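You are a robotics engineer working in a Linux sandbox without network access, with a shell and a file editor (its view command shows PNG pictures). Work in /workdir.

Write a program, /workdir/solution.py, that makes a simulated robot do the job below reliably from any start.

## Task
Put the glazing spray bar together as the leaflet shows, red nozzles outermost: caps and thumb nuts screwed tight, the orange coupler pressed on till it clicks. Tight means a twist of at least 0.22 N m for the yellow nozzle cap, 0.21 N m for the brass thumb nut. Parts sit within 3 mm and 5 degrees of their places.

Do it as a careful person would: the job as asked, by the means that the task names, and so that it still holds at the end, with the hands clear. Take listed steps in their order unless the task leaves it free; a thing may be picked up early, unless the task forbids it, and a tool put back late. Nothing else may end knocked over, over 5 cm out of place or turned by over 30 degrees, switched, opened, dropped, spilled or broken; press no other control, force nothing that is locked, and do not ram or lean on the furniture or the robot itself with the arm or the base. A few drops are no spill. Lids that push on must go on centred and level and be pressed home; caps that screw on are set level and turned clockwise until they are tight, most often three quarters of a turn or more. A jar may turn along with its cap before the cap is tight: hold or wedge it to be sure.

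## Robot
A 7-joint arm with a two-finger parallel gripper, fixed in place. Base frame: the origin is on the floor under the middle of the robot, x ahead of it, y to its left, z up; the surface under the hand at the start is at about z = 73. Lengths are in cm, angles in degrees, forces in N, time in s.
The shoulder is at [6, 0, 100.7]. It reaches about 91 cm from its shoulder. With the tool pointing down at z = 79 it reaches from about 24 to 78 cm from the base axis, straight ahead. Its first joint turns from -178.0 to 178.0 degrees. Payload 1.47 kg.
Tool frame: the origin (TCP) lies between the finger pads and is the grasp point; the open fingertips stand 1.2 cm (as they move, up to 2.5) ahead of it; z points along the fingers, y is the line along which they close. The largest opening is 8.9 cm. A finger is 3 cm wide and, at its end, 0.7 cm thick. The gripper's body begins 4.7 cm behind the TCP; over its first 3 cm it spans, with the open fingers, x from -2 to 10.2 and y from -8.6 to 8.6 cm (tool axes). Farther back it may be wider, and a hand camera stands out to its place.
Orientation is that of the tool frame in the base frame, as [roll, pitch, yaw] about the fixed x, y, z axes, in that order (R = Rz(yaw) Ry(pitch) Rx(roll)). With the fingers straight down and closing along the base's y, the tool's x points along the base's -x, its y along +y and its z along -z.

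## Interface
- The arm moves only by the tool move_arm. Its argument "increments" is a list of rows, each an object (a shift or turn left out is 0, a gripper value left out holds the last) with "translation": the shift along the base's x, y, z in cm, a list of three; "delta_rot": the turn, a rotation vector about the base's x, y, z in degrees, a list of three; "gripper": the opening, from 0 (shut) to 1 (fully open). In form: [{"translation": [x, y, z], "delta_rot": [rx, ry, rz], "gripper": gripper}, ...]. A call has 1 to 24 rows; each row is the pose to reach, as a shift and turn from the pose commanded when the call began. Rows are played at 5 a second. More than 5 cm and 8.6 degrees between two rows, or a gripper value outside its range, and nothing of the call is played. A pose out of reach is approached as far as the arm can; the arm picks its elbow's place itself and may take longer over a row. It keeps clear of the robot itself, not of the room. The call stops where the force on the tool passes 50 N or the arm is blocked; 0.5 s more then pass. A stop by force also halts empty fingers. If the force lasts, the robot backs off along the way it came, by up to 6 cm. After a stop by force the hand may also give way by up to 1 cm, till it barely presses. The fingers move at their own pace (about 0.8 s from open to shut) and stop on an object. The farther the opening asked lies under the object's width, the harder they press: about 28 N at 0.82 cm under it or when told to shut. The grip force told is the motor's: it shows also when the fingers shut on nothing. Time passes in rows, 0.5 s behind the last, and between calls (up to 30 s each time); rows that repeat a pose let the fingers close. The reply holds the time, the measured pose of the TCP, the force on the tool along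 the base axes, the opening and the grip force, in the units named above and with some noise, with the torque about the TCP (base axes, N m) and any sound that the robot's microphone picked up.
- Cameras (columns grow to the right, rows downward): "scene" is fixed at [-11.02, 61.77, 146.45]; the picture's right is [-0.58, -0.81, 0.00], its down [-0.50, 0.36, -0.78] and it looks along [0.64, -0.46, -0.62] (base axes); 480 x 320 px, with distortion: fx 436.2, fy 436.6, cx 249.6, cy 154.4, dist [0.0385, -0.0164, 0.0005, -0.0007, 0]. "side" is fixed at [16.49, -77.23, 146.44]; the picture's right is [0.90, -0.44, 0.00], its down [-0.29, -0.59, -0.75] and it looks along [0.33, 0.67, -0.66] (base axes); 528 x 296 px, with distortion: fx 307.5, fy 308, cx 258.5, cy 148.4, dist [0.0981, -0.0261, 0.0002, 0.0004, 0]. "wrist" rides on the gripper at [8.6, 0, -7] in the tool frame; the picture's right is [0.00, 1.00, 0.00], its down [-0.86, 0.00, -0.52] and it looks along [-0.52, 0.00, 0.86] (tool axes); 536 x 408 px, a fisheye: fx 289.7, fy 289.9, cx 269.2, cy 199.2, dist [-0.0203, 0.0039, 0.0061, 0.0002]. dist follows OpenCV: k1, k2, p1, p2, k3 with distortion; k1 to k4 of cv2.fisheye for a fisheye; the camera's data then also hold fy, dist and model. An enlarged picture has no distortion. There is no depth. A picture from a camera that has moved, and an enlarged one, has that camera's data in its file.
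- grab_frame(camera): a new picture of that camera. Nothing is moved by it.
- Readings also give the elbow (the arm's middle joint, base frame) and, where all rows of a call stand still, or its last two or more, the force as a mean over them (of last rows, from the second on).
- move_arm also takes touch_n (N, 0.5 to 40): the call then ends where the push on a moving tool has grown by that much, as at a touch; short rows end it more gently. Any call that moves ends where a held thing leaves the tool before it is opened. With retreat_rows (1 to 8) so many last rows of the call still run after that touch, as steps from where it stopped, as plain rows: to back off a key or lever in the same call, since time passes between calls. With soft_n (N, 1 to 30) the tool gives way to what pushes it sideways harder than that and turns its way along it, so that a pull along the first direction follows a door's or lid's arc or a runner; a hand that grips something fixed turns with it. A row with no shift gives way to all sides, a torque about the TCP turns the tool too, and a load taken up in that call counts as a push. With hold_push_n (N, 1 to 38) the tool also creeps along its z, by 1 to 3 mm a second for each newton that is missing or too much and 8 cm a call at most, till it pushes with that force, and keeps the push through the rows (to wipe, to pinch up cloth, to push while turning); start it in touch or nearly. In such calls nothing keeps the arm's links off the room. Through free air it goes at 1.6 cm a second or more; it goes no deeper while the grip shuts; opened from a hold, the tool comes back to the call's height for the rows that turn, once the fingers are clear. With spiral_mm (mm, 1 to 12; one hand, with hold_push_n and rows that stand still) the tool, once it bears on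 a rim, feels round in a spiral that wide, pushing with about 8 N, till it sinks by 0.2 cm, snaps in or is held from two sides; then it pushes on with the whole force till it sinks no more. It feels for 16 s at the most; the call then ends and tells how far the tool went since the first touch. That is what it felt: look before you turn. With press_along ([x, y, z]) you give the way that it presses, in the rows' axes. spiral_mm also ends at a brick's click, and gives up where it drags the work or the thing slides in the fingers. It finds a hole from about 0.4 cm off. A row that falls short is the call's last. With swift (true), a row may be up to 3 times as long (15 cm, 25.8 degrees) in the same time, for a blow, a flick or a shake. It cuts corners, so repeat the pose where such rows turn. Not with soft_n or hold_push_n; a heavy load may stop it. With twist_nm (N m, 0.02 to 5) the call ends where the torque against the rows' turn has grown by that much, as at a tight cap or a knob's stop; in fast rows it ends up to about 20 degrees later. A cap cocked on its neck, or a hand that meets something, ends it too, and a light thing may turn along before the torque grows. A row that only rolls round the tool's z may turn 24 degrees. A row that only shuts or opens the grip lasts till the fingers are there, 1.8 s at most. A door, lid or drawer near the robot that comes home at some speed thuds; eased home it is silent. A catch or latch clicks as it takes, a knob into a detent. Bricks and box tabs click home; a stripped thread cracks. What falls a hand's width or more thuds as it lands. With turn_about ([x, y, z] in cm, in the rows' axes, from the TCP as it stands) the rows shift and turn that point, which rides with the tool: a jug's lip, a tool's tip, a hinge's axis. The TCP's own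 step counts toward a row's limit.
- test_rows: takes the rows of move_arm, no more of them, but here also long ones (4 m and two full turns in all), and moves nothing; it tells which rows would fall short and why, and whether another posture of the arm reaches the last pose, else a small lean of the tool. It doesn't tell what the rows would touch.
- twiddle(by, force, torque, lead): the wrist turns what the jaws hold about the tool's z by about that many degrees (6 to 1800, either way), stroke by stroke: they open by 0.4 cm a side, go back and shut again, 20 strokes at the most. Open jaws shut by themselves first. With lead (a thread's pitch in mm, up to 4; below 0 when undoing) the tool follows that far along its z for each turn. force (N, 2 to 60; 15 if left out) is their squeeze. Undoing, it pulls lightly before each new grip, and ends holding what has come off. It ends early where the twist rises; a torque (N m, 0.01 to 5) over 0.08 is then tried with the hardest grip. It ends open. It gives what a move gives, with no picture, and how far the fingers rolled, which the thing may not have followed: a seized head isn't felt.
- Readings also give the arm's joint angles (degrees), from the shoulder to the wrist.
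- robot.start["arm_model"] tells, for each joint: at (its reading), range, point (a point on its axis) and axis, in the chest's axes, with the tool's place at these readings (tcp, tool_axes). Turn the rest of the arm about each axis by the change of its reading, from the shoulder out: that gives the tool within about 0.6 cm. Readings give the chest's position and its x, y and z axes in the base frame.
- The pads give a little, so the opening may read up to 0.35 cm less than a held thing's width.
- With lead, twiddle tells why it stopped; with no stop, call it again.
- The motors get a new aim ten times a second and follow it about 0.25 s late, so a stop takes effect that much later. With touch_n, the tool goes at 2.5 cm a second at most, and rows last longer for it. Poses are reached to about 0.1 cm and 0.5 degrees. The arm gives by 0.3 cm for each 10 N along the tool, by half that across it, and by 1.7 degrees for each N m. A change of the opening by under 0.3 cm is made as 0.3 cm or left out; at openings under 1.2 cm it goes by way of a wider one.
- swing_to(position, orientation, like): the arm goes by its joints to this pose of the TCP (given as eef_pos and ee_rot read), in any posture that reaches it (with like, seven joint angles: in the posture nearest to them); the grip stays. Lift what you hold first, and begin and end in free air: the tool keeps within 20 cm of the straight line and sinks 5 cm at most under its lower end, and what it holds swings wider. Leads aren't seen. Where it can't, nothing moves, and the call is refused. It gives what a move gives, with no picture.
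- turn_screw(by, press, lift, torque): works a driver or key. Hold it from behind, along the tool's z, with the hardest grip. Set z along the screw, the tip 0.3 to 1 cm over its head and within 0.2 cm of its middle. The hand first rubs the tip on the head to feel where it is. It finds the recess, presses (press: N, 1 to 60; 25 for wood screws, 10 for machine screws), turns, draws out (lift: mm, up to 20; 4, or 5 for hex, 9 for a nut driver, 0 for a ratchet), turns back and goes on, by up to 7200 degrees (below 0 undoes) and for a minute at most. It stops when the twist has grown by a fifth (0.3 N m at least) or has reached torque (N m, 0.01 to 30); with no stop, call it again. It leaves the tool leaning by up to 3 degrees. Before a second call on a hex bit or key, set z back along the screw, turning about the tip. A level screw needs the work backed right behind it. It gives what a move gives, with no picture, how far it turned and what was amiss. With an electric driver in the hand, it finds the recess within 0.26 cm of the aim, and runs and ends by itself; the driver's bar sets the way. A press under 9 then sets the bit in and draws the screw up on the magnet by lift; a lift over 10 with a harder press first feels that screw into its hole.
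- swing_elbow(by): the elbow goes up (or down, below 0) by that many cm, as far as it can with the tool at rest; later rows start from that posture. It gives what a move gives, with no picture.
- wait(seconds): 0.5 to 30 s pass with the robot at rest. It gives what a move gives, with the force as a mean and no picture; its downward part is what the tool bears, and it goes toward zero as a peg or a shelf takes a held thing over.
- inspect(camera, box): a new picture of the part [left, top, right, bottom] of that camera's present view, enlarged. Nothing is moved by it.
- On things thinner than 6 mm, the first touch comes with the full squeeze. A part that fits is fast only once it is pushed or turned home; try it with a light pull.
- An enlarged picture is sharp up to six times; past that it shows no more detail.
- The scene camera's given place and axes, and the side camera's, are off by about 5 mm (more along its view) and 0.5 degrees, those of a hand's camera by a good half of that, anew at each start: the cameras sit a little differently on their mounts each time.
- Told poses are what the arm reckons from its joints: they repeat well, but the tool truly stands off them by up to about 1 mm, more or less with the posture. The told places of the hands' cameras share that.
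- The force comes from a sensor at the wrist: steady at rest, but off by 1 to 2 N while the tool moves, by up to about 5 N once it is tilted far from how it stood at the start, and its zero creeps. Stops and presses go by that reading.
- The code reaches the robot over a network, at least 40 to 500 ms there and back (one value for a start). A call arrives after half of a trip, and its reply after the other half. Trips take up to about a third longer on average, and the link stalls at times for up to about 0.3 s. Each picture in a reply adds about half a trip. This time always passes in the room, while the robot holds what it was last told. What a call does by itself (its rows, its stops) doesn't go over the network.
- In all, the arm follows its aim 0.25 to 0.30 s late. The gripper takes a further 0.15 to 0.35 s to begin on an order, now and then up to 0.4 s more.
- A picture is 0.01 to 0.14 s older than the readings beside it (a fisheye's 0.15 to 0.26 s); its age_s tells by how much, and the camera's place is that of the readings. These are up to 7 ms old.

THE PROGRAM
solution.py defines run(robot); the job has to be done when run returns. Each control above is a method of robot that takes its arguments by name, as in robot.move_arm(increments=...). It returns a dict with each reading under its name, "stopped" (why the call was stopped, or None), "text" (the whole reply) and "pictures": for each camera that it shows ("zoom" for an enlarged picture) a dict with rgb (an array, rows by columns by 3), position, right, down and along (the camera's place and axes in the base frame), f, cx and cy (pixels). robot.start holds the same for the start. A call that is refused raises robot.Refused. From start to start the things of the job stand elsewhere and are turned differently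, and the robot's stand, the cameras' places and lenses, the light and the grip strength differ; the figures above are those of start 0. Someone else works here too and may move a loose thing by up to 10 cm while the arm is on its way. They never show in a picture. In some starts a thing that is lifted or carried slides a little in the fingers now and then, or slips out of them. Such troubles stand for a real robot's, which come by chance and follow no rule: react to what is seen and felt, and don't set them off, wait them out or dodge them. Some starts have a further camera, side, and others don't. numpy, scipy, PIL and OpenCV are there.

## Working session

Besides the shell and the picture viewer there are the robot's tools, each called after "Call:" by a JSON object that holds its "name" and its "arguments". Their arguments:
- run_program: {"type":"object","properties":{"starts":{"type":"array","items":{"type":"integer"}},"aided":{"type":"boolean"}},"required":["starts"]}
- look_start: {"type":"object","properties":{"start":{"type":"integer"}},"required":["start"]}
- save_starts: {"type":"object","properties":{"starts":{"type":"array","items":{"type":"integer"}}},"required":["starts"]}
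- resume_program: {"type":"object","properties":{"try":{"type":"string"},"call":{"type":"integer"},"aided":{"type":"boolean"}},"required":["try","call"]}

Start 0 reads:
clock: 0.0
eef_pos: [48.43, 1.64, 107.05]
ee_rot: [-179.8, 0.0, -180.0]
force: [0.0, 0.0, 0.0]
wrist_torque: [0.0, 0.0, 0.0]
grip_width: 8.88
grip_force: 0.1
joint angles: [87.2, -35.8, -63.4, 109.3, -31.7, 88.9, -150.4]
elbow: [9.89, -15.49, 125.8]
chest position: [0.01, 0.01, 100.71]
chest axes: [[1.0, -0.0002, 0.0], [0.0002, 1.0, 0.0], [0.0, 0.0, 1.0]]
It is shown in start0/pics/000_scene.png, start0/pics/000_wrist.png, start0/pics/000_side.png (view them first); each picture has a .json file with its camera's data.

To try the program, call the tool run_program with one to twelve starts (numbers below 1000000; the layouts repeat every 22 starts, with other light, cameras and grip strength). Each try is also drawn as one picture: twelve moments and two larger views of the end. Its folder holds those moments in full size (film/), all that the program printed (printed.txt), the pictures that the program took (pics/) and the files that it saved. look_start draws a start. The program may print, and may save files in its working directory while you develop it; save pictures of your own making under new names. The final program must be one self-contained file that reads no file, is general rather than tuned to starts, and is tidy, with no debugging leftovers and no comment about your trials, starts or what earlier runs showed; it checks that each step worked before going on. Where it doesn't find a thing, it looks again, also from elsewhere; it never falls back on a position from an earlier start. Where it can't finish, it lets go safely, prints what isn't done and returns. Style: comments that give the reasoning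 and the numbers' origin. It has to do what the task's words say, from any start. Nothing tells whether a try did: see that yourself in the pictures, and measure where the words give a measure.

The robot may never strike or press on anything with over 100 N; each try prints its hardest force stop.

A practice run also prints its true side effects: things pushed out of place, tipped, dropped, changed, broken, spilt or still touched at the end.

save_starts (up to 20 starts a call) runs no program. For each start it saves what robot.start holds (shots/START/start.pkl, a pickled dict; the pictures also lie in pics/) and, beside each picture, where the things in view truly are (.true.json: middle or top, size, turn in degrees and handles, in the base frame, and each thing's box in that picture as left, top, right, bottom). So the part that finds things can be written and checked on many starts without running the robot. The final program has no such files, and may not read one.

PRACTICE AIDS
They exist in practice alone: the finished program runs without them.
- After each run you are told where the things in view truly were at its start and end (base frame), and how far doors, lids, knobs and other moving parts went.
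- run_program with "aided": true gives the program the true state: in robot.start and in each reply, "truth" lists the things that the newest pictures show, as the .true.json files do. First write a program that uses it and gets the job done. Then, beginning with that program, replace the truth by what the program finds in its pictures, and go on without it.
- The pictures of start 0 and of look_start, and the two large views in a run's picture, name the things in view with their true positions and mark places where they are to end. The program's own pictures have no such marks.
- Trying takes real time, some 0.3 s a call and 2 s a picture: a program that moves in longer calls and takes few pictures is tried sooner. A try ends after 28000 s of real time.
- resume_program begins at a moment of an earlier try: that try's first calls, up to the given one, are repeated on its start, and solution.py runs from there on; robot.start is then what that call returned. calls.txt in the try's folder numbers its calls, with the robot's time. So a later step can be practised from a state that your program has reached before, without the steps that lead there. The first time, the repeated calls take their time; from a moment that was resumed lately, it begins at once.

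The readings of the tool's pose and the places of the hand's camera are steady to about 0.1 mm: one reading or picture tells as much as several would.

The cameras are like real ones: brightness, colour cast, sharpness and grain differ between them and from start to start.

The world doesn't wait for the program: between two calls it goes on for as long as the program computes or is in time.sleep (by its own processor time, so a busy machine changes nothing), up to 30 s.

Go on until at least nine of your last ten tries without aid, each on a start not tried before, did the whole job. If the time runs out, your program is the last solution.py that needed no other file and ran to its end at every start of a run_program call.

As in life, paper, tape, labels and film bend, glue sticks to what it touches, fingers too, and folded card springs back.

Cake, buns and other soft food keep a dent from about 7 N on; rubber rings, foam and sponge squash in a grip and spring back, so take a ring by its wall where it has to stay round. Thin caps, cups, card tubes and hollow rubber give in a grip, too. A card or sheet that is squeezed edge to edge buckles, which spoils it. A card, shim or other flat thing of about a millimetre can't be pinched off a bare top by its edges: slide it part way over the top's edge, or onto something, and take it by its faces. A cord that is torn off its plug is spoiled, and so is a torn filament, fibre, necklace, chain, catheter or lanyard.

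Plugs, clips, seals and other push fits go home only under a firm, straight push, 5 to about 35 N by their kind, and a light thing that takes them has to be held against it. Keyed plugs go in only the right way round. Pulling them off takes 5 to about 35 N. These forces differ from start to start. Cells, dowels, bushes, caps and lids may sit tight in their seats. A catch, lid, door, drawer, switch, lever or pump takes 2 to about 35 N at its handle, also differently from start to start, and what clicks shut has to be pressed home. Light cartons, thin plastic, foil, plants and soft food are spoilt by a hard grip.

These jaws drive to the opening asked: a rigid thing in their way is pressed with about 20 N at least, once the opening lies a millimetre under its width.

```bash
cd /workdir; ls -laR . | head -50; for f in start0/pics/*.json; do echo $f; cat $f; echo; done; nproc; free -g; python3 -c "import cv2, numpy, scipy; print(cv2.__version__, numpy.__version__, scipy.__version__)"; pip list 2>/dev/null
```

```text
.:
total 16
drwxr-xr-x  4 agent agent 4096 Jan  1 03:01 .
drwxr-xr-x 22 root  root  4096 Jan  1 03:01 ..
drwxr-xr-x  2 agent agent 4096 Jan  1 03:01 pics
drwxr-xr-x  3 agent agent 4096 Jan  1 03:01 start0

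./pics:
total 8
drwxr-xr-x 2 agent agent 4096 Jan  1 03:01 .
drwxr-xr-x 4 agent agent 4096 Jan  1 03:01 ..

./start0:
total 12
drwxr-xr-x 3 agent agent 4096 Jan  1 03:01 .
drwxr-xr-x 4 agent agent 4096 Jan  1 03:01 ..
drwxr-xr-x 2 agent agent 4096 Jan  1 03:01 pics

./start0/pics:
total 812
drwxr-xr-x 2 agent agent   4096 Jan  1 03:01 .
drwxr-xr-x 3 agent agent   4096 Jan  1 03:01 ..
-rw-r--r-- 1 agent agent    277 Jan  1  1970 000_scene.json
-rw-r--r-- 1 agent agent 253965 Jan  1  1970 000_scene.png
-rw-r--r-- 1 agent agent    274 Jan  1  1970 000_side.json
-rw-r--r-- 1 agent agent 225785 Jan  1  1970 000_side.png
-rw-r--r-- 1 agent agent    268 Jan  1  1970 000_wrist.json
-rw-r--r-- 1 agent agent 321736 Jan  1  1970 000_wrist.png
start0/pics/000_scene.json
{"position": [-11.02, 61.77, 146.45], "right": [-0.5847, -0.8113, 0.0], "down": [-0.5038, 0.3631, -0.7838], "along": [0.6358, -0.4582, -0.6211], "f": 436.2, "cx": 249.6, "cy": 154.4, "fy": 436.6, "dist": [0.0385, -0.0164, 0.0005, -0.0007, 0], "model": "radial", "age_s": 0.026}
start0/pics/000_side.json
{"position": [16.49, -77.23, 146.44], "right": [0.8957, -0.4447, 0.0], "down": [-0.2946, -0.5933, -0.7491], "along": [0.3331, 0.671, -0.6625], "f": 307.5, "cx": 258.5, "cy": 148.4, "fy": 308.0, "dist": [0.0981, -0.0261, 0.0002, 0.0004, 0], "model": "radial", "age_s": 0.024}
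start0/pics/000_wrist.json
{"position": [39.86, 1.7, 113.96], "right": [0.0001, 1.0, -0.0044], "down": [0.8568, 0.0022, 0.5157], "along": [0.5157, -0.0038, -0.8568], "f": 289.7, "cx": 269.2, "cy": 199.2, "fy": 289.9, "dist": [-0.0203, 0.0039, 0.0061, 0.0002], "model": "fisheye", "age_s": 0.207}
2
               total        used        free      shared  buff/cache   available
Mem:               3           0           3           0           0           3
Swap:              0           0           0
4.12.0 2.3.5 1.16.1
```

View /workdir/start0/pics/000_scene.png

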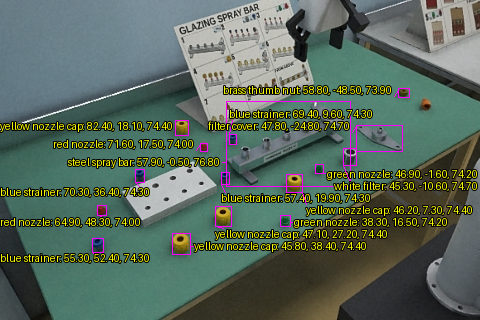

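View /workdir/start0/pics/000_wrist.png

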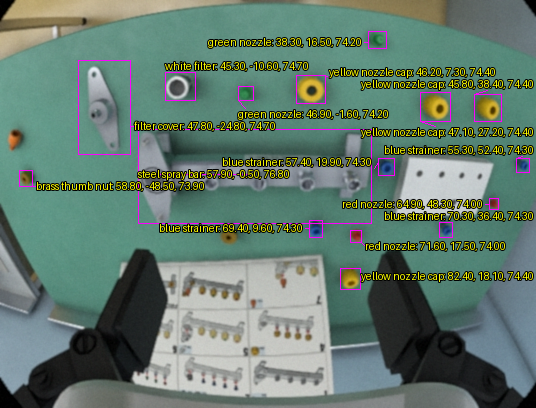

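View /workdir/start0/pics/000_side.png

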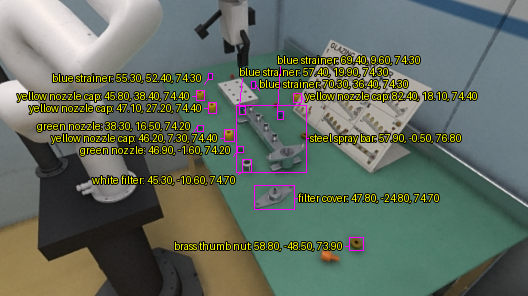

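Call:
{"name": "save_starts", "arguments": {"starts": [0,1,2,3,4,5,6,7,8,9,10,11]}}

```text
shots/0: start.pkl, pics/000_scene.true.json, pics/000_wrist.true.json, pics/000_side.true.json
shots/1: start.pkl, pics/000_scene.true.json, pics/000_wrist.true.json, pics/000_side.true.json
shots/2: start.pkl, pics/000_scene.true.json, pics/000_wrist.true.json, pics/000_side.true.json
shots/3: start.pkl, pics/000_scene.true.json, pics/000_wrist.true.json, pics/000_side.true.json
shots/4: start.pkl, pics/000_scene.true.json, pics/000_wrist.true.json, pics/000_side.true.json
shots/5: start.pkl, pics/000_scene.true.json, pics/000_wrist.true.json, pics/000_side.true.json
shots/6: start.pkl, pics/000_scene.true.json, pics/000_wrist.true.json, pics/000_side.true.json
shots/7: start.pkl, pics/000_scene.true.json, pics/000_wrist.true.json, pics/000_side.true.json
shots/8: start.pkl, pics/000_scene.true.json, pics/000_wrist.true.json, pics/000_side.true.json
shots/9: start.pkl, pics/000_scene.true.json, pics/000_wrist.true.json, pics/000_side.true.json
shots/10: start.pkl, pics/000_scene.true.json, pics/000_wrist.true.json, pics/000_side.true.json
shots/11: start.pkl, pics/000_scene.true.json, pics/000_wrist.true.json, pics/000_side.true.json
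```

```bash
cd /workdir; cat > solution.py <<'E'
import numpy as np
def run(robot):
    s=robot.start
    for k,v in s.items():
        if k not in('pictures','truth'): print(k,v)
    print(s.get('truth'))
    print({k:{a:(b.shape if a=='rgb' else b) for a,b in v.items()} for k,v in s['pictures'].items()})
    r=robot.inspect(camera='scene',box=[165,0,325,130])
    print(r['text'])
    print({k:{a:(b.shape if a=='rgb' else b) for a,b in v.items()} for k,v in r['pictures'].items()})
    robot.inspect(camera='scene',box=[175,10,255,70])
    robot.inspect(camera='scene',box=[235,5,315,65])
    robot.inspect(camera='scene',box=[185,60,265,120])
    robot.inspect(camera='scene',box=[245,45,325,105])
    robot.inspect(camera='wrist',box=[110,250,340,408])
    robot.inspect(camera='wrist',box=[130,120,380,230])
    r=robot.move_arm(increments=[{'translation':[0,0,1]}])
    print(r['text']); print(r.keys())
E
```

```text
(no output)
```

Call:
{"name": "run_program", "arguments": {"starts": [0], "aided": true}}

```text
start 0: the program ran to its end; ended at 3 s after 8 calls; force stops 0; side effects: none; picture: runs/002_start0/film.png
truly, at the start (base frame, cm): steel spray bar middle [57.9, -0.5, 76.8], turned -91.0 degrees; blue strainer middle [70.3, 36.4, 74.3], turned 7.0 degrees; red nozzle middle [71.6, 17.5, 74.0], turned -19.0 degrees; blue strainer middle [57.4, 19.9, 74.3], turned -125.0 degrees; green nozzle middle [38.3, 16.5, 74.2], turned 154.0 degrees; blue strainer middle [55.3, 52.4, 74.3], turned 43.0 degrees; green nozzle middle [46.9, -1.6, 74.2], turned 128.0 degrees; blue strainer middle [69.4, 9.6, 74.3], turned -125.0 degrees; red nozzle middle [64.9, 48.3, 74.0], turned -91.0 degrees; white filter middle [45.3, -10.6, 74.7],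 turned 99.0 degrees; filter cover middle [47.8, -24.8, 74.7], turned -84.0 degrees; yellow nozzle cap middle [45.8, 38.4, 74.4], turned -18.0 degrees; yellow nozzle cap middle [46.2, 7.3, 74.4], turned 161.0 degrees; yellow nozzle cap middle [47.1, 27.2, 74.4], turned 74.0 degrees; yellow nozzle cap middle [82.4, 18.1, 74.4], turned 37.0 degrees; brass thumb nut middle [58.8, -48.5, 73.9], turned -142.0 degrees
truly, at the end (base frame, cm): steel spray bar middle [57.9, -0.5, 76.8], turned -91.0 degrees; blue strainer middle [70.3, 36.4, 74.3], turned 7.0 degrees; red nozzle middle [71.6, 17.5, 74.0], turned -19.0 degrees; blue strainer middle [57.4, 19.9, 74.3], turned -125.0 degrees; green nozzle middle [38.3, 16.5, 74.2], turned 154.0 degrees; blue strainer middle [55.3, 52.4, 74.3], turned 43.0 degrees; green nozzle middle [46.9, -1.6, 74.2], turned 128.0 degrees; blue strainer middle [69.4, 9.6, 74.3], turned -125.0 degrees; red nozzle middle [64.9, 48.3, 74.0], turned -91.0 degrees; white filter middle [45.3, -10.6, 74.7], turned 99.0 degrees; filter cover middle [47.8, -24.8, 74.7], turned -84.0 degrees; yellow nozzle cap middle [45.8, 38.4, 74.4], turned -18.0 degrees; yellow nozzle cap middle [46.2, 7.3, 74.4], turned 161.0 degrees; yellow nozzle cap middle [47.1, 27.2, 74.4], turned 74.0 degrees; yellow nozzle cap middle [82.4, 18.1, 74.4], turned 37.0 degrees; brass thumb nut middle [58.8, -48.5, 73.9], turned -142.0 degrees
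': 161.0, 'tilt': 0, 'foot_top_z': [73.0, 75.8]}, {'name': 'yellow nozzle cap', 'centre': [47.1, 27.2, 74.4], 'size': [3.6, 3.4, 2.8], 'yaw': 74.0, 'tilt': 0, 'foot_top_z': [73.0, 75.8]}, {'name': 'yellow nozzle cap', 'centre': [82.4, 18.1, 74.4], 'size': [3.6, 3.4, 2.8], 'yaw': 37.0, 'tilt': 0, 'foot_top_z': [73.0, 75.8]}, {'name': 'brass thumb nut', 'centre': [58.8, -48.5, 73.9], 'size': [3.0, 3.0, 1.8], 'yaw': -142.0, 'tilt': 0, 'foot_top_z': [73.0, 74.8]}]
{'scene': {'position': array([-11.02,  61.77, 146.45]), 'right': array([-0.5847, -0.8113,  0.    ]), 'down': array([-0.5038,  0.3631, -0.7838]), 'along': array([ 0.6358, -0.4582, -0.6211]), 'f': 436.2, 'cx': 249.6, 'cy': 154.4, 'fy': 436.6, 'dist': array([ 0.0385, -0.0164,  0.0005, -0.0007,  0.    ]), 'model': 'radial', 'age_s': 0.026, 'rgb': (320, 480, 3)}, 'wrist': {'position': array([ 39.86,   1.7 , 113.96]), 'right': array([ 1.0e-04,  1.0e+00, -4.4e-03]), 'down': array([0.8568, 0.0022, 0.5157]), 'along': array([ 0.5157, -0.0038, -0.8568]), 'f': 289.7, 'cx': 269.2, 'cy': 199.2, 'fy': 289.9, 'dist': array([-0.0203,  0.0039,  0.0061,  0.0002]), 'model': 'fisheye', 'age_s': 0.207, 'rgb': (408, 536, 3)}, 'side': {'position': array([ 16.49, -77.23, 146.44]), 'right': array([ 0.8957, -0.4447,  0.    ]), 'down': array([-0.2946, -0.5933, -0.7491]), 'along': array([ 0.3331,  0.671 , -0.6625]), 'f': 307.5, 'cx': 258.5, 'cy': 148.4, 'fy': 308.0, 'dist': array([ 0.0981, -0.0261,  0.0002,  0.0004,  0.    ]), 'model': 'radial', 'age_s': 0.024, 'rgb': (296, 528, 3)}}
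2.48 times; it has an f, cx and cy of its own
{'zoom': {'position': array([-11.02,  61.77, 146.45]), 'right': array([-0.5847, -0.8113,  0.    ]), 'down': array([-0.5038,  0.3631, -0.7838]), 'along': array([ 0.6358, -0.4582, -0.6211]), 'f': 1079.7, 'cx': 251.1, 'cy': 380.2, 'age_s': 0.046, 'rgb': (320, 480, 3)}}
clock: 3.2
eef_pos: [48.42, 1.65, 108.03]
ee_rot: [-179.9, 0.0, -180.0]
force: [0.2, -0.1, 0.0]
wrist_torque: [0.02, 0.02, 0.0]
grip_width: 8.88
grip_force: 0.0
joint angles: [87.3, -35.4, -63.0, 107.7, -31.2, 90.2, -150.7]
elbow: [9.99, -15.22, 126.01]
joints allow a turn about the tool's z of: [350.0, -50.0]
chest position: [0.01, 0.01, 100.71]
chest axes: [[1.0, 0.0, 0.0], [0.0, 1.0, 0.0], [0.0, 0.0, 1.0]]
dict_keys(['stopped', 'text', 'clock', 'eef_pos', 'ee_rot', 'force', 'wrist_torque', 'grip_width', 'grip_force', 'joint angles', 'elbow', "joints allow a turn about the tool's z of", 'chest position', 'chest axes', 'truth', 'pictures'])
```

```bash
cd /workdir; ls -R runs | head -50; cut -c1-2500 runs/002_start0/printed.txt; cat runs/002_start0/calls.txt
```

```text
runs:
002_start0

runs/002_start0:
calls.txt
film
film.png
pics
printed.txt
solution.py

runs/002_start0/film:
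00_0s.png
01_0s.png
02_0s.png
03_0s.png
04_0s.png
05_0s.png
06_3s.png
07_3s.png
08_3s.png
09_3s.png
10_3s.png
11_3s.png

runs/002_start0/pics:
000_scene.json
000_scene.png
000_side.json
000_side.png
000_wrist.json
000_wrist.png
001_zoom.json
001_zoom.png
002_zoom.json
002_zoom.png
003_zoom.json
003_zoom.png
004_zoom.json
004_zoom.png
005_zoom.json
005_zoom.png
006_zoom.json
006_zoom.png
007_zoom.json
007_zoom.png
stopped None
text clock: 0.0
eef_pos: [48.43, 1.64, 107.05]
ee_rot: [-179.8, 0.0, -180.0]
force: [0.0, 0.0, 0.0]
wrist_torque: [0.0, 0.0, 0.0]
grip_width: 8.88
grip_force: 0.1
joint angles: [87.2, -35.8, -63.4, 109.3, -31.7, 88.9, -150.4]
elbow: [9.89, -15.49, 125.8]
chest position: [0.01, 0.01, 100.71]
chest axes: [[1.0, -0.0002, 0.0], [0.0002, 1.0, 0.0], [0.0, 0.0, 1.0]]
clock 0.0
eef_pos [48.43, 1.64, 107.05]
ee_rot [-179.8, 0.0, -180.0]
force [0.0, 0.0, 0.0]
wrist_torque [0.0, 0.0, 0.0]
grip_width 8.88
grip_force 0.1
joint angles [87.2, -35.8, -63.4, 109.3, -31.7, 88.9, -150.4]
elbow [9.89, -15.49, 125.8]
chest position [0.01, 0.01, 100.71]
chest axes [[1.0, -0.0002, 0.0], [0.0002, 1.0, 0.0], [0.0, 0.0, 1.0]]
arm_model {'at': [87.16, -35.85, -63.4, 109.27, -31.72, 88.94, -150.39], 'range': [[-175.0, 175.0], [-116.0, 118.0], [-175.0, 175.0], [-3.0, 181.0], [-175.0, 175.0], [-95.0, 178.0], [-175.0, 175.0]], 'point': [[6.0, 0.0, 0.0], [6.0, 0.0, 0.0], [5.15, -17.14, 23.75], [9.93, -15.47, 25.13], [41.83, -2.03, 31.04], [41.83, -2.03, 31.04], [48.44, 1.69, 21.33]], 'axis': [[0.0, 0.0, 1.0], [-0.9988, 0.0496, 0.0], [-0.029, -0.5849, 0.8106], [-0.4113, 0.7461, 0.5236], [0.8696, 0.4934, -0.02], [-0.4935, 0.8697, -0.0024], [-0.0001, -0.0028, -1.0]], 'slides': [False, False, False, False, False, False, False], 'tcp': [48.44, 1.65, 6.35], 'tool_axes': [[-1.0, 0.0006,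 0.0001], [0.0006, 1.0, -0.0028], [-0.0001, -0.0028, -1.0]]}
[{'name': 'steel spray bar', 'centre': [57.9, -0.5, 76.8], 'size': [33.6, 14.2, 7.7], 'yaw': -91.0, 'tilt': 0, 'foot_top_z': [73.0, 80.7]}, {'name': 'blue strainer', 'centre': [70.3, 36.4, 74.3], 'size': [2.0, 2.0, 2.7], 'yaw': 7.0, 'tilt': 0, 'foot_top_z': [73.0, 75.7]}, {'name': 'red nozzle', 'centre': [71.6, 17.5, 74.0], 'size': [2.0, 2.0, 2.1], 'yaw': -19.0, 'tilt': 0, 'foot_top_z': [73.0, 75.1]}, {'name': 'blue strainer', 'centre': [57.4, 19.9, 74.3], 'size': [2.0, 2.0, 2.7], 'yaw': -125.0, 'tilt': 0, 'foot_top_z': [73.0, 75.7]}, {'name': 'green nozzle', 'centre': [38.3, 16.5, 74.2], 'size': [2.0, 2.0, 2.4], 'yaw': 154.0, 'tilt': 0, 'foot_top_z': [73.0, 75.4]}, {'name': 'blue strainer', 'centre': [55.3, 52.4, 74.3], 'size': [2.0, 2.0, 2.7], 'yaw': 43.0, 'tilt': 0, 'foot_top_z': [73.0, 75.7]}, {'name': 'green nozzle', 'centre': [46.9, -1.6, 74.2], 'size': [2.0, 2.0, 2.4], 'yaw': 128.0, 'tilt': 0, 'foot_top_z': [73.0, 75.4]}, {'name': 'blue strainer', 'centre': [69.4, 9.6, 74.3], 'size': [2.0, 2.0, 2.7], 'yaw': -125.0, 'tilt': 0, 'foot_top_z': [73.0, 75.7]}, {'name': 'red nozzle', 'centre': [64.9, 48.3, 74.0], 'size': [2.0, 2.0, 2.1], 'yaw': -91.0, 'tilt': 0, 'foot_top_z': [73.0, 75.1]}, {'name': 'white filter', 'centre': [45.3, -10.6, 74.7], 'size': [3.1, 3.1, 3.4], 'yaw': 99.0, 'tilt': 0, 'foot_top_z': [73.0, 76.4]}, {'name': 'filter cover', 'centre': [47.8, -24.8, 74.7], 'size': [5.4, 14.6, 3.4], 'yaw': -84.0, 'tilt': 0, 'foot_top_z': [73.0, 76.3]}, {'name': 'yellow nozzle cap', 'centre': [45.8, 38.4, 74.4], 'size': [3.6, 3.4, 2.8], 'yaw': -18.0, 'tilt': 0, 'foot_top_z': [73.0, 75.8]}, {'name': 'yellow nozzle cap', 'centre': [46.2, 7.3, 74.4], 'size': [3.6, 3.4, 2.8], 'yaw': 161.0, 'tilt': 0, 'foot_top_z':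 [73.0, 75.8]}, {'name': 'yellow nozzle cap', 'centre': [47.1, 27.2, 74.4], 'size': [3.6, 3.4, 2.8], 'yaw': 74.0, 'tilt': 0, 'foot_top_z': [73.0, 75.8]}, {'name': 'yellow nozzle cap', 'centre': [82.4, 18.1, 74.4], 'size': [3.6, 3.4, 2.8], 'yaw': 37.0, 'tilt': 0, 'foot_top_z': [73.0, 75.8]}, {'name': 'brass thumb nut', 'centre': [58.8, -48.5, 73.9], 'size': [3.0, 3.0, 1.8], 'yaw': -142.0, 'tilt': 0, 'foot_top_z': [73.0, 74.8]}]
{'scene': {'position': array([-11.02,  61.77, 146.45]), 'right': array([-0.5847, -0.8113,  0.    ]), 'down': array([-0.5038,  0.3631, -0.7838]), 'along': array([ 0.6358, -0.4582, -0.6211]), 'f': 436.2, 'cx': 249.6, 'cy': 154.4, 'fy': 436.6, 'dist': array([ 0.0385, -0.0164,  0.0005, -0.0007,  0.    ]), 'model': 'radial', 'age_s': 0.026, 'rgb': (320, 480, 3)}, 'wrist': {'position': array([ 39.86,   1.7 , 113.96]), 'right': array([ 1.0e-04,  1.0e+00, -4.4e-03]), 'down': array([0.8568, 0.0022, 0.5157]), 'along': array([ 0.5157, -0.0038, -0.8568]), 'f': 289.7, 'cx': 269.2, 'cy': 199.2, 'fy': 289.9, 'dist': array([-0.0203,  0.0039,  0.0061,  0.0002]), 'model': 'fisheye', 'age_s': 0.207, 'rgb': (408, 536, 3)}, 'side': {'position': array([ 16.49, -77.23, 146.44]), 'right': array([ 0.8957, -0.4447,  0.    ]), 'down': array([-0.2946, -0.5933, -0.7491]), 'along': array([ 0.3331,  0.671 , -0.6625]), 'f': 307.5, 'cx': 258.5, 'cy': 148.4, 'fy': 308.0, 'dist': array([ 0.0981, -0.0261,  0.0002,  0.0004,  0.    ]), 'model': 'radial', 'age_s': 0.024, 'rgb': (296, 528, 3)}}
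2.48 times; it has an f, cx and cy of its own
{'zoom': {'position': array([-11.02,  61.77, 146.45]), 'right': array([-0.5847, -0.8113,  0.    ]), 'down': array([-0.5038,  0.3631, -0.7838]), 'along': array([ 0.6358, -0.4582, -0.6211]), 'f': 1079.7, 'cx': 251.1, 'cy': 380.2, 'age_s': 0.046, 'rgb': (320, 480, 3)}}
clock: 3.2
eef_pos: [48.42, 1.65, 108.03]
ee_rot: [-179.9, 0.0, -180.0]
force: [0.2, -0.1, 0.0]
wrist_torque: [0.02, 0.02, 0.0]
grip_width: 8.88
grip_force: 0.0
joint angles: [87.3, -35.4, -63.0, 107.7, -31.2, 90.2, -150.7]
elbow: [9.99, -15.22, 126.01]
joints allow a turn about the tool's z of: [350.0, -50.0]
chest position: [0.01, 0.01, 100.71]
chest axes: [[1.0, 0.0, 0.0], [0.0, 1.0, 0.0], [0.0, 0.0, 1.0]]
dict_keys(['stopped', 'text', 'clock', 'eef_pos', 'ee_rot', 'force', 'wrist_torque', 'grip_width', 'grip_force', 'joint angles', 'elbow', "joints allow a turn about the tool's z of", 'chest position', 'chest axes', 'truth', 'pictures'])
1 0.1 s inspect
2 0.5 s inspect
3 0.8 s inspect
4 1.1 s inspect
5 1.4 s inspect
6 1.7 s inspect
7 2.1 s inspect
8 3.2 s move_arm
```

```bash
cd /workdir; mkdir -p tmp; cat > mont.py <<'E'
import sys, cv2, numpy as np
def mont(files, out, cols=2, scale=1.0, label=True):
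    ims=[cv2.imread(f) if isinstance(f,str) else f for f in files]
    ims=[cv2.resize(i,None,fx=scale,fy=scale,interpolation=cv2.INTER_CUBIC if scale>1 else cv2.INTER_AREA) for i in ims]
    h=max(i.shape[0] for i in ims); w=max(i.shape[1] for i in ims)
    rows=(len(ims)+cols-1)//cols
    M=np.zeros((rows*h,cols*w,3),np.uint8)
    for k,i in enumerate(ims):
        if label and isinstance(files[k],str):
            cv2.putText(i,'/'.join(files[k].split('/')[-3::2])[:-4],(3,12),0,0.4,(0,255,255),1)
        M[k//cols*h:k//cols*h+i.shape[0],k%cols*w:k%cols*w+i.shape[1]]=i
    cv2.imwrite(out,M)
if __name__=='__main__':
    mont(sys.argv[4:],sys.argv[1],int(sys.argv[2]),float(sys.argv[3]))
E
python3 mont.py tmp/a.png 2 1.5 runs/002_start0/pics/00[2-7]_zoom.png
```

```text
(no output)
```

View /workdir/tmp/a.png

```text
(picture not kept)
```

```bash
cd /workdir; python3 mont.py tmp/a.png 3 1 shots/{0,1,2,3,4,5,6,7,8,9,10,11}/pics/000_wrist.png; python3 mont.py tmp/b.png 3 1 shots/{0,1,2,3,4,5,6,7,8,9,10,11}/pics/000_scene.png; cat shots/1/pics/000_wrist.true.json | cut -c1-900; python3 - <<'E'
import json,pickle,glob
for s in range(12):
    st=pickle.load(open(f'shots/{s}/start.pkl','rb'))
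    T={}
    for f in glob.glob(f'shots/{s}/pics/*.true.json'):
        d=json.load(open(f))
        d=d if isinstance(d,list) else d.get('things',d)
        for t in d: T[(t['name'],tuple(t['centre']))]=t
    print(s,st['eef_pos'],st['ee_rot'],st['joint angles'],st['chest position'],list(st['pictures']))
    print('   ','; '.join(f"{k[0].split()[0][:3]}{k[0].split()[-1][:3]} {k[1]}" + (f" y{t['yaw']}" if 'bar' in k[0] or 'cover' in k[0] else '')+(f" TILT{t['tilt']}" if t['tilt'] else '') for k,t in sorted(T.items())))
E
```

```text
{"time_s": 0.0, "things": [{"name": "steel spray bar", "centre": [42.3, -1.7, 76.8], "size": [33.6, 14.2, 7.7], "yaw": 94.0, "tilt": 0, "foot_top_z": [73.0, 80.7], "box": [207, 56, 460, 173]}, {"name": "blue strainer", "centre": [59.1, 51.2, 74.3], "size": [2.0, 2.0, 2.7], "yaw": 105.0, "tilt": 0, "foot_top_z": [73.0, 75.7], "box": [528, 205, 538, 217]}, {"name": "red nozzle", "centre": [65.0, 21.6, 74.0], "size": [2.0, 2.0, 2.1], "yaw": -139.0, "tilt": 0, "foot_top_z": [73.0, 75.1], "box": [427, 231, 436, 242]}, {"name": "blue strainer", "centre": [51.0, 50.6, 74.3], "size": [2.0, 2.0, 2.7], "yaw": 149.0, "tilt": 0, "foot_top_z": [73.0, 75.7], "box": [538, 174, 550, 186]}, {"name": "green nozzle", "centre": [31.4, 39.7, 74.2], "size": [2.0, 2.0, 2.4], "yaw": 60.0, "tilt": 0, "foot_top_z": [73.0, 75.4], "box": [533, 76, 548, 93]}, {"name": "blue strainer", "centre": [34.4, 49.1, 74.3], "
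0 [48.43, 1.64, 107.05] [-179.8, 0.0, -180.0] [87.2, -35.8, -63.4, 109.3, -31.7, 88.9, -150.4] [0.01, 0.01, 100.71] ['scene', 'wrist', 'side']
    blustr (55.3, 52.4, 74.3); blustr (57.4, 19.9, 74.3); blustr (69.4, 9.6, 74.3); blustr (70.3, 36.4, 74.3); branut (58.8, -48.5, 73.9); filcov (47.8, -24.8, 74.7) y-84.0; grenoz (38.3, 16.5, 74.2); grenoz (46.9, -1.6, 74.2); rednoz (64.9, 48.3, 74.0); rednoz (71.6, 17.5, 74.0); stebar (57.9, -0.5, 76.8) y-91.0; whifil (45.3, -10.6, 74.7); yelcap (45.8, 38.4, 74.4); yelcap (46.2, 7.3, 74.4); yelcap (47.1, 27.2, 74.4); yelcap (82.4, 18.1, 74.4)
1 [40.98, -10.64, 106.37] [179.6, 0.1, 179.6] [-97.9, -50.3, 52.5, 119.7, 38.1, 95.5, 126.3] [-0.02, -0.02, 100.7] ['scene', 'wrist', 'side']
    blustr (34.4, 49.1, 74.3); blustr (36.2, 26.9, 74.3); blustr (51.0, 50.6, 74.3); blustr (59.1, 51.2, 74.3); branut (38.1, -25.8, 73.9); filcov (50.6, -29.6, 74.7) y5.0; grenoz (31.4, 39.7, 74.2); grenoz (51.4, 27.1, 74.2); rednoz (63.9, 25.4, 74.0); rednoz (65.0, 21.6, 74.0); stebar (42.3, -1.7, 76.8) y94.0; whifil (68.8, -36.8, 74.7); yelcap (37.0, 19.5, 74.4); yelcap (41.8, 35.5, 74.4); yelcap (52.4, 58.1, 74.4); yelcap (57.1, 7.7, 74.4)
2 [48.71, -19.56, 105.34] [-179.8, 0.1, -179.7] [-24.2, -2.1, -0.3, 105.1, -0.1, 76.8, 155.1] [-0.01, -0.0, 100.68] ['scene', 'wrist', 'side']
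    blustr (35.4, 47.4, 74.3); blustr (41.1, 63.0, 74.3); blustr (43.8, 31.8, 74.3); blustr (50.5, 57.9, 74.3); branut (39.9, -25.8, 73.9); filcov (58.0, -24.3, 74.7) y-103.0; grenoz (23.5, 39.2, 74.2); grenoz (31.8, 31.4, 74.2); rednoz (27.0, 27.1, 74.0); rednoz (39.5, 45.5, 74.0); stebar (39.5, 8.5, 76.8) y-90.0; whifil (25.4, -27.0, 74.7); yelcap (24.9, 55.8, 74.4); yelcap (54.5, 10.9, 74.4); yelcap (61.9, 47.0, 74.4); yelcap (66.6, 40.2, 74.4)
3 [16.01, 38.42, 107.64] [180.0, 0.1, -180.0] [75.3, -15.9, 0.1, 115.4, 0.0, 80.5, -104.6] [0.0, -0.03, 100.7] ['scene', 'wrist', 'side']
    blustr (4.3, 59.7, 74.3); blustr (13.2, 35.8, 74.3); blustr (29.2, 70.7, 74.3); blustr (55.8, 39.3, 74.3); branut (69.5, 26.7, 73.9); filcov (47.0, 14.1, 74.7) y-23.0; grenoz (4.4, 50.8, 74.2); grenoz (25.0, 73.7, 74.2); rednoz (-3.6, 68.7, 74.0); rednoz (6.7, 54.1, 74.0); stebar (37.7, 38.7, 76.8) y-45.0; whifil (58.4, 30.6, 74.7); yelcap (1.5, 63.9, 74.4); yelcap (14.6, 45.4, 74.4); yelcap (16.7, 79.9, 74.4); yelcap (21.6, 26.6, 74.4)
4 [38.52, 25.64, 107.76] [-180.0, 0.0, 179.9] [41.8, -12.6, -3.1, 112.0, -0.7, 80.5, -141.0] [-0.0, 0.0, 100.7] ['scene', 'wrist', 'side']
    blustr (39.6, 35.1, 74.3); blustr (57.5, 17.5, 74.3); blustr (72.4, 37.7, 74.3); blustr (73.5, 22.2, 74.3); branut (57.0, -37.8, 73.9); filcov (69.5, -33.3, 74.7) y-69.0; grenoz (38.4, 25.8, 74.2); grenoz (64.5, 25.4, 74.2); rednoz (45.6, 21.6, 74.0); rednoz (50.0, 20.4, 74.0); stebar (54.8, 0.5, 76.8) y-24.0; whifil (47.3, -33.6, 74.7); yelcap (39.2, 46.4, 74.4); yelcap (46.1, 44.0, 74.4); yelcap (46.3, 27.6, 74.4); yelcap (57.1, 52.2, 74.4)
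5 [39.11, 1.45, 109.76] [179.9, -0.1, -180.0] [56.5, -38.3, -36.5, 120.7, -21.6, 91.6, -154.3] [0.0, -0.0, 100.69] ['scene', 'wrist', 'side']
    blustr (30.4, 31.9, 74.3); blustr (36.6, 8.1, 74.3); blustr (58.6, 32.7, 74.3); blustr (64.7, 27.8, 74.3); branut (45.6, -33.3, 73.9); filcov (51.0, -45.4, 74.7) y143.0; grenoz (34.7, 17.4, 74.2); grenoz (55.9, 15.4, 74.2); rednoz (36.6, -0.7, 74.0); rednoz (37.4, 43.7, 74.0); stebar (49.0, -4.3, 76.8) y-90.0; whifil (28.7, -29.5, 74.7); yelcap (27.6, 23.7, 74.4); yelcap (30.6, -0.3, 74.4); yelcap (35.2, 34.7, 74.4); yelcap (37.2, 24.3, 74.4)
6 [37.65, 15.9, 101.54] [180.0, 0.0, -180.0] [64.8, -28.9, -31.4, 131.8, -15.2, 74.0, -139.1] [0.01, 0.01, 100.71] ['scene', 'wrist', 'side']
    blustr (42.2, 28.3, 74.3); blustr (53.0, 48.0, 74.3); blustr (66.0, 42.3, 74.3); blustr (69.8, 35.7, 74.3); branut (38.1, -11.1, 73.9); filcov (73.3, -26.4, 74.7) y-152.0; grenoz (36.6, 35.3, 74.2); grenoz (62.4, 20.5, 74.2); rednoz (31.5, 38.5, 74.0); rednoz (59.3, 38.1, 75.8); stebar (54.6, -2.1, 76.8) y-92.0; whifil (57.4, -39.2, 74.7); yelcap (34.1, -2.3, 74.4); yelcap (35.6, 6.6, 74.4); yelcap (46.5, 38.7, 74.4); yelcap (47.6, 48.4, 74.4)
7 [44.61, 29.39, 101.16] [-179.8, 0.1, -180.0] [33.1, 1.6, 4.3, 107.7, -0.3, 70.7, -142.5] [0.0, -0.01, 100.7] ['scene', 'wrist', 'side']
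    blustr (29.5, 19.7, 74.3); blustr (39.0, 50.3, 74.3); blustr (50.4, 55.8, 74.3); blustr (64.0, 35.6, 74.3); branut (49.9, -20.4, 73.9); filcov (38.6, -16.8, 74.7) y-12.0; grenoz (33.6, 51.9, 74.2); grenoz (55.4, 52.0, 74.2); rednoz (33.8, 10.1, 74.0); rednoz (49.6, 25.4, 74.0); stebar (54.1, 4.5, 76.8) y-86.0; whifil (28.2, -22.8, 74.7); yelcap (31.6, 27.1, 74.4); yelcap (35.0, 33.4, 74.4); yelcap (35.4, -4.3, 74.4); yelcap (41.3, 33.5, 74.4)
8 [36.64, -13.77, 107.68] [-179.9, 0.0, 179.9] [-94.6, -48.1, 45.1, 122.7, 31.9, 94.6, 122.3] [-0.02, 0.0, 100.7] ['scene', 'wrist', 'side']
    blustr (35.4, 34.0, 74.3); blustr (43.4, 35.7, 74.3); blustr (55.5, 17.8, 74.3); blustr (73.6, 36.4, 74.3); branut (58.8, -35.3, 73.9); filcov (52.8, -11.2, 74.7) y-69.0; grenoz (36.6, 22.9, 74.2); grenoz (39.4, 57.3, 74.2); rednoz (33.5, 58.7, 74.0); rednoz (59.2, 56.3, 74.0); stebar (50.4, 5.4, 76.8) y-6.0; whifil (55.0, -22.5, 74.7); yelcap (43.5, 50.3, 74.4); yelcap (60.3, 27.4, 74.4); yelcap (64.7, 18.5, 74.4); yelcap (67.9, 33.3, 74.4)
9 [45.87, 5.97, 104.12] [179.7, 0.0, -180.0] [90.9, -42.8, -60.5, 117.5, -36.0, 87.5, -139.6] [-0.01, -0.0, 100.7] ['scene', 'wrist', 'side']
    blustr (8.5, 40.2, 74.3); blustr (14.1, 47.4, 74.3); blustr (21.9, 42.9, 74.3); blustr (32.5, 46.4, 74.3); branut (64.7, 2.2, 73.9); filcov (81.1, 26.2, 74.7) y-138.0; grenoz (12.4, 55.7, 74.2); grenoz (50.7, 43.6, 74.2); rednoz (12.2, 63.0, 74.1); rednoz (39.3, 52.5, 74.0); stebar (46.2, 26.5, 76.8) y-49.0; whifil (65.7, 15.9, 74.7); yelcap (4.7, 68.8, 74.4); yelcap (18.1, 24.6, 74.4); yelcap (27.7, 65.2, 74.4); yelcap (31.1, 17.7, 74.4)
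10 [45.33, -23.35, 109.01] [-180.0, -0.1, -179.8] [-33.1, -3.9, 2.2, 101.1, 0.1, 82.9, 149.0] [-0.0, 0.01, 100.69] ['scene', 'wrist', 'side']
    blustr (38.6, -23.1, 74.3); blustr (48.1, 2.8, 74.3); blustr (53.1, -12.7, 74.3); blustr (80.5, -20.9, 74.3); branut (16.3, -45.8, 73.9); filcov (10.7, -69.0, 74.7) y38.0; grenoz (68.4, -25.7, 74.2); grenoz (69.6, 11.0, 74.2); rednoz (45.5, -14.5, 74.0); rednoz (65.8, 3.5, 74.0); stebar (42.1, -34.0, 76.8) y-135.0; whifil (30.5, -30.0, 74.7); yelcap (50.3, -5.3, 74.4); yelcap (55.5, -37.1, 74.4); yelcap (58.6, 5.5, 74.4); yelcap (59.8, -1.4, 74.4)
11 [35.19, 5.65, 109.65] [-179.9, 0.1, -180.0] [72.2, -49.3, -36.2, 124.8, -26.9, 97.4, -137.0] [-0.0, 0.01, 100.7] ['scene', 'wrist', 'side']
    blustr (0.5, 51.2, 74.3); blustr (11.2, 54.4, 74.3); blustr (15.3, 51.1, 74.3); blustr (26.6, 35.6, 74.3); branut (71.7, 8.8, 73.9); filcov (67.7, 19.1, 74.7) y113.0; grenoz (8.3, 58.8, 74.2); grenoz (31.0, 57.6, 74.2); rednoz (3.7, 60.0, 74.0); rednoz (7.4, 41.2, 74.0); stebar (42.9, 27.5, 76.8) y74.0; whifil (56.8, -4.5, 74.7); yelcap (25.3, 73.8, 74.4); yelcap (30.2, 41.9, 74.4); yelcap (32.9, 67.0, 74.4); yelcap (36.4, 48.7, 74.4)
```

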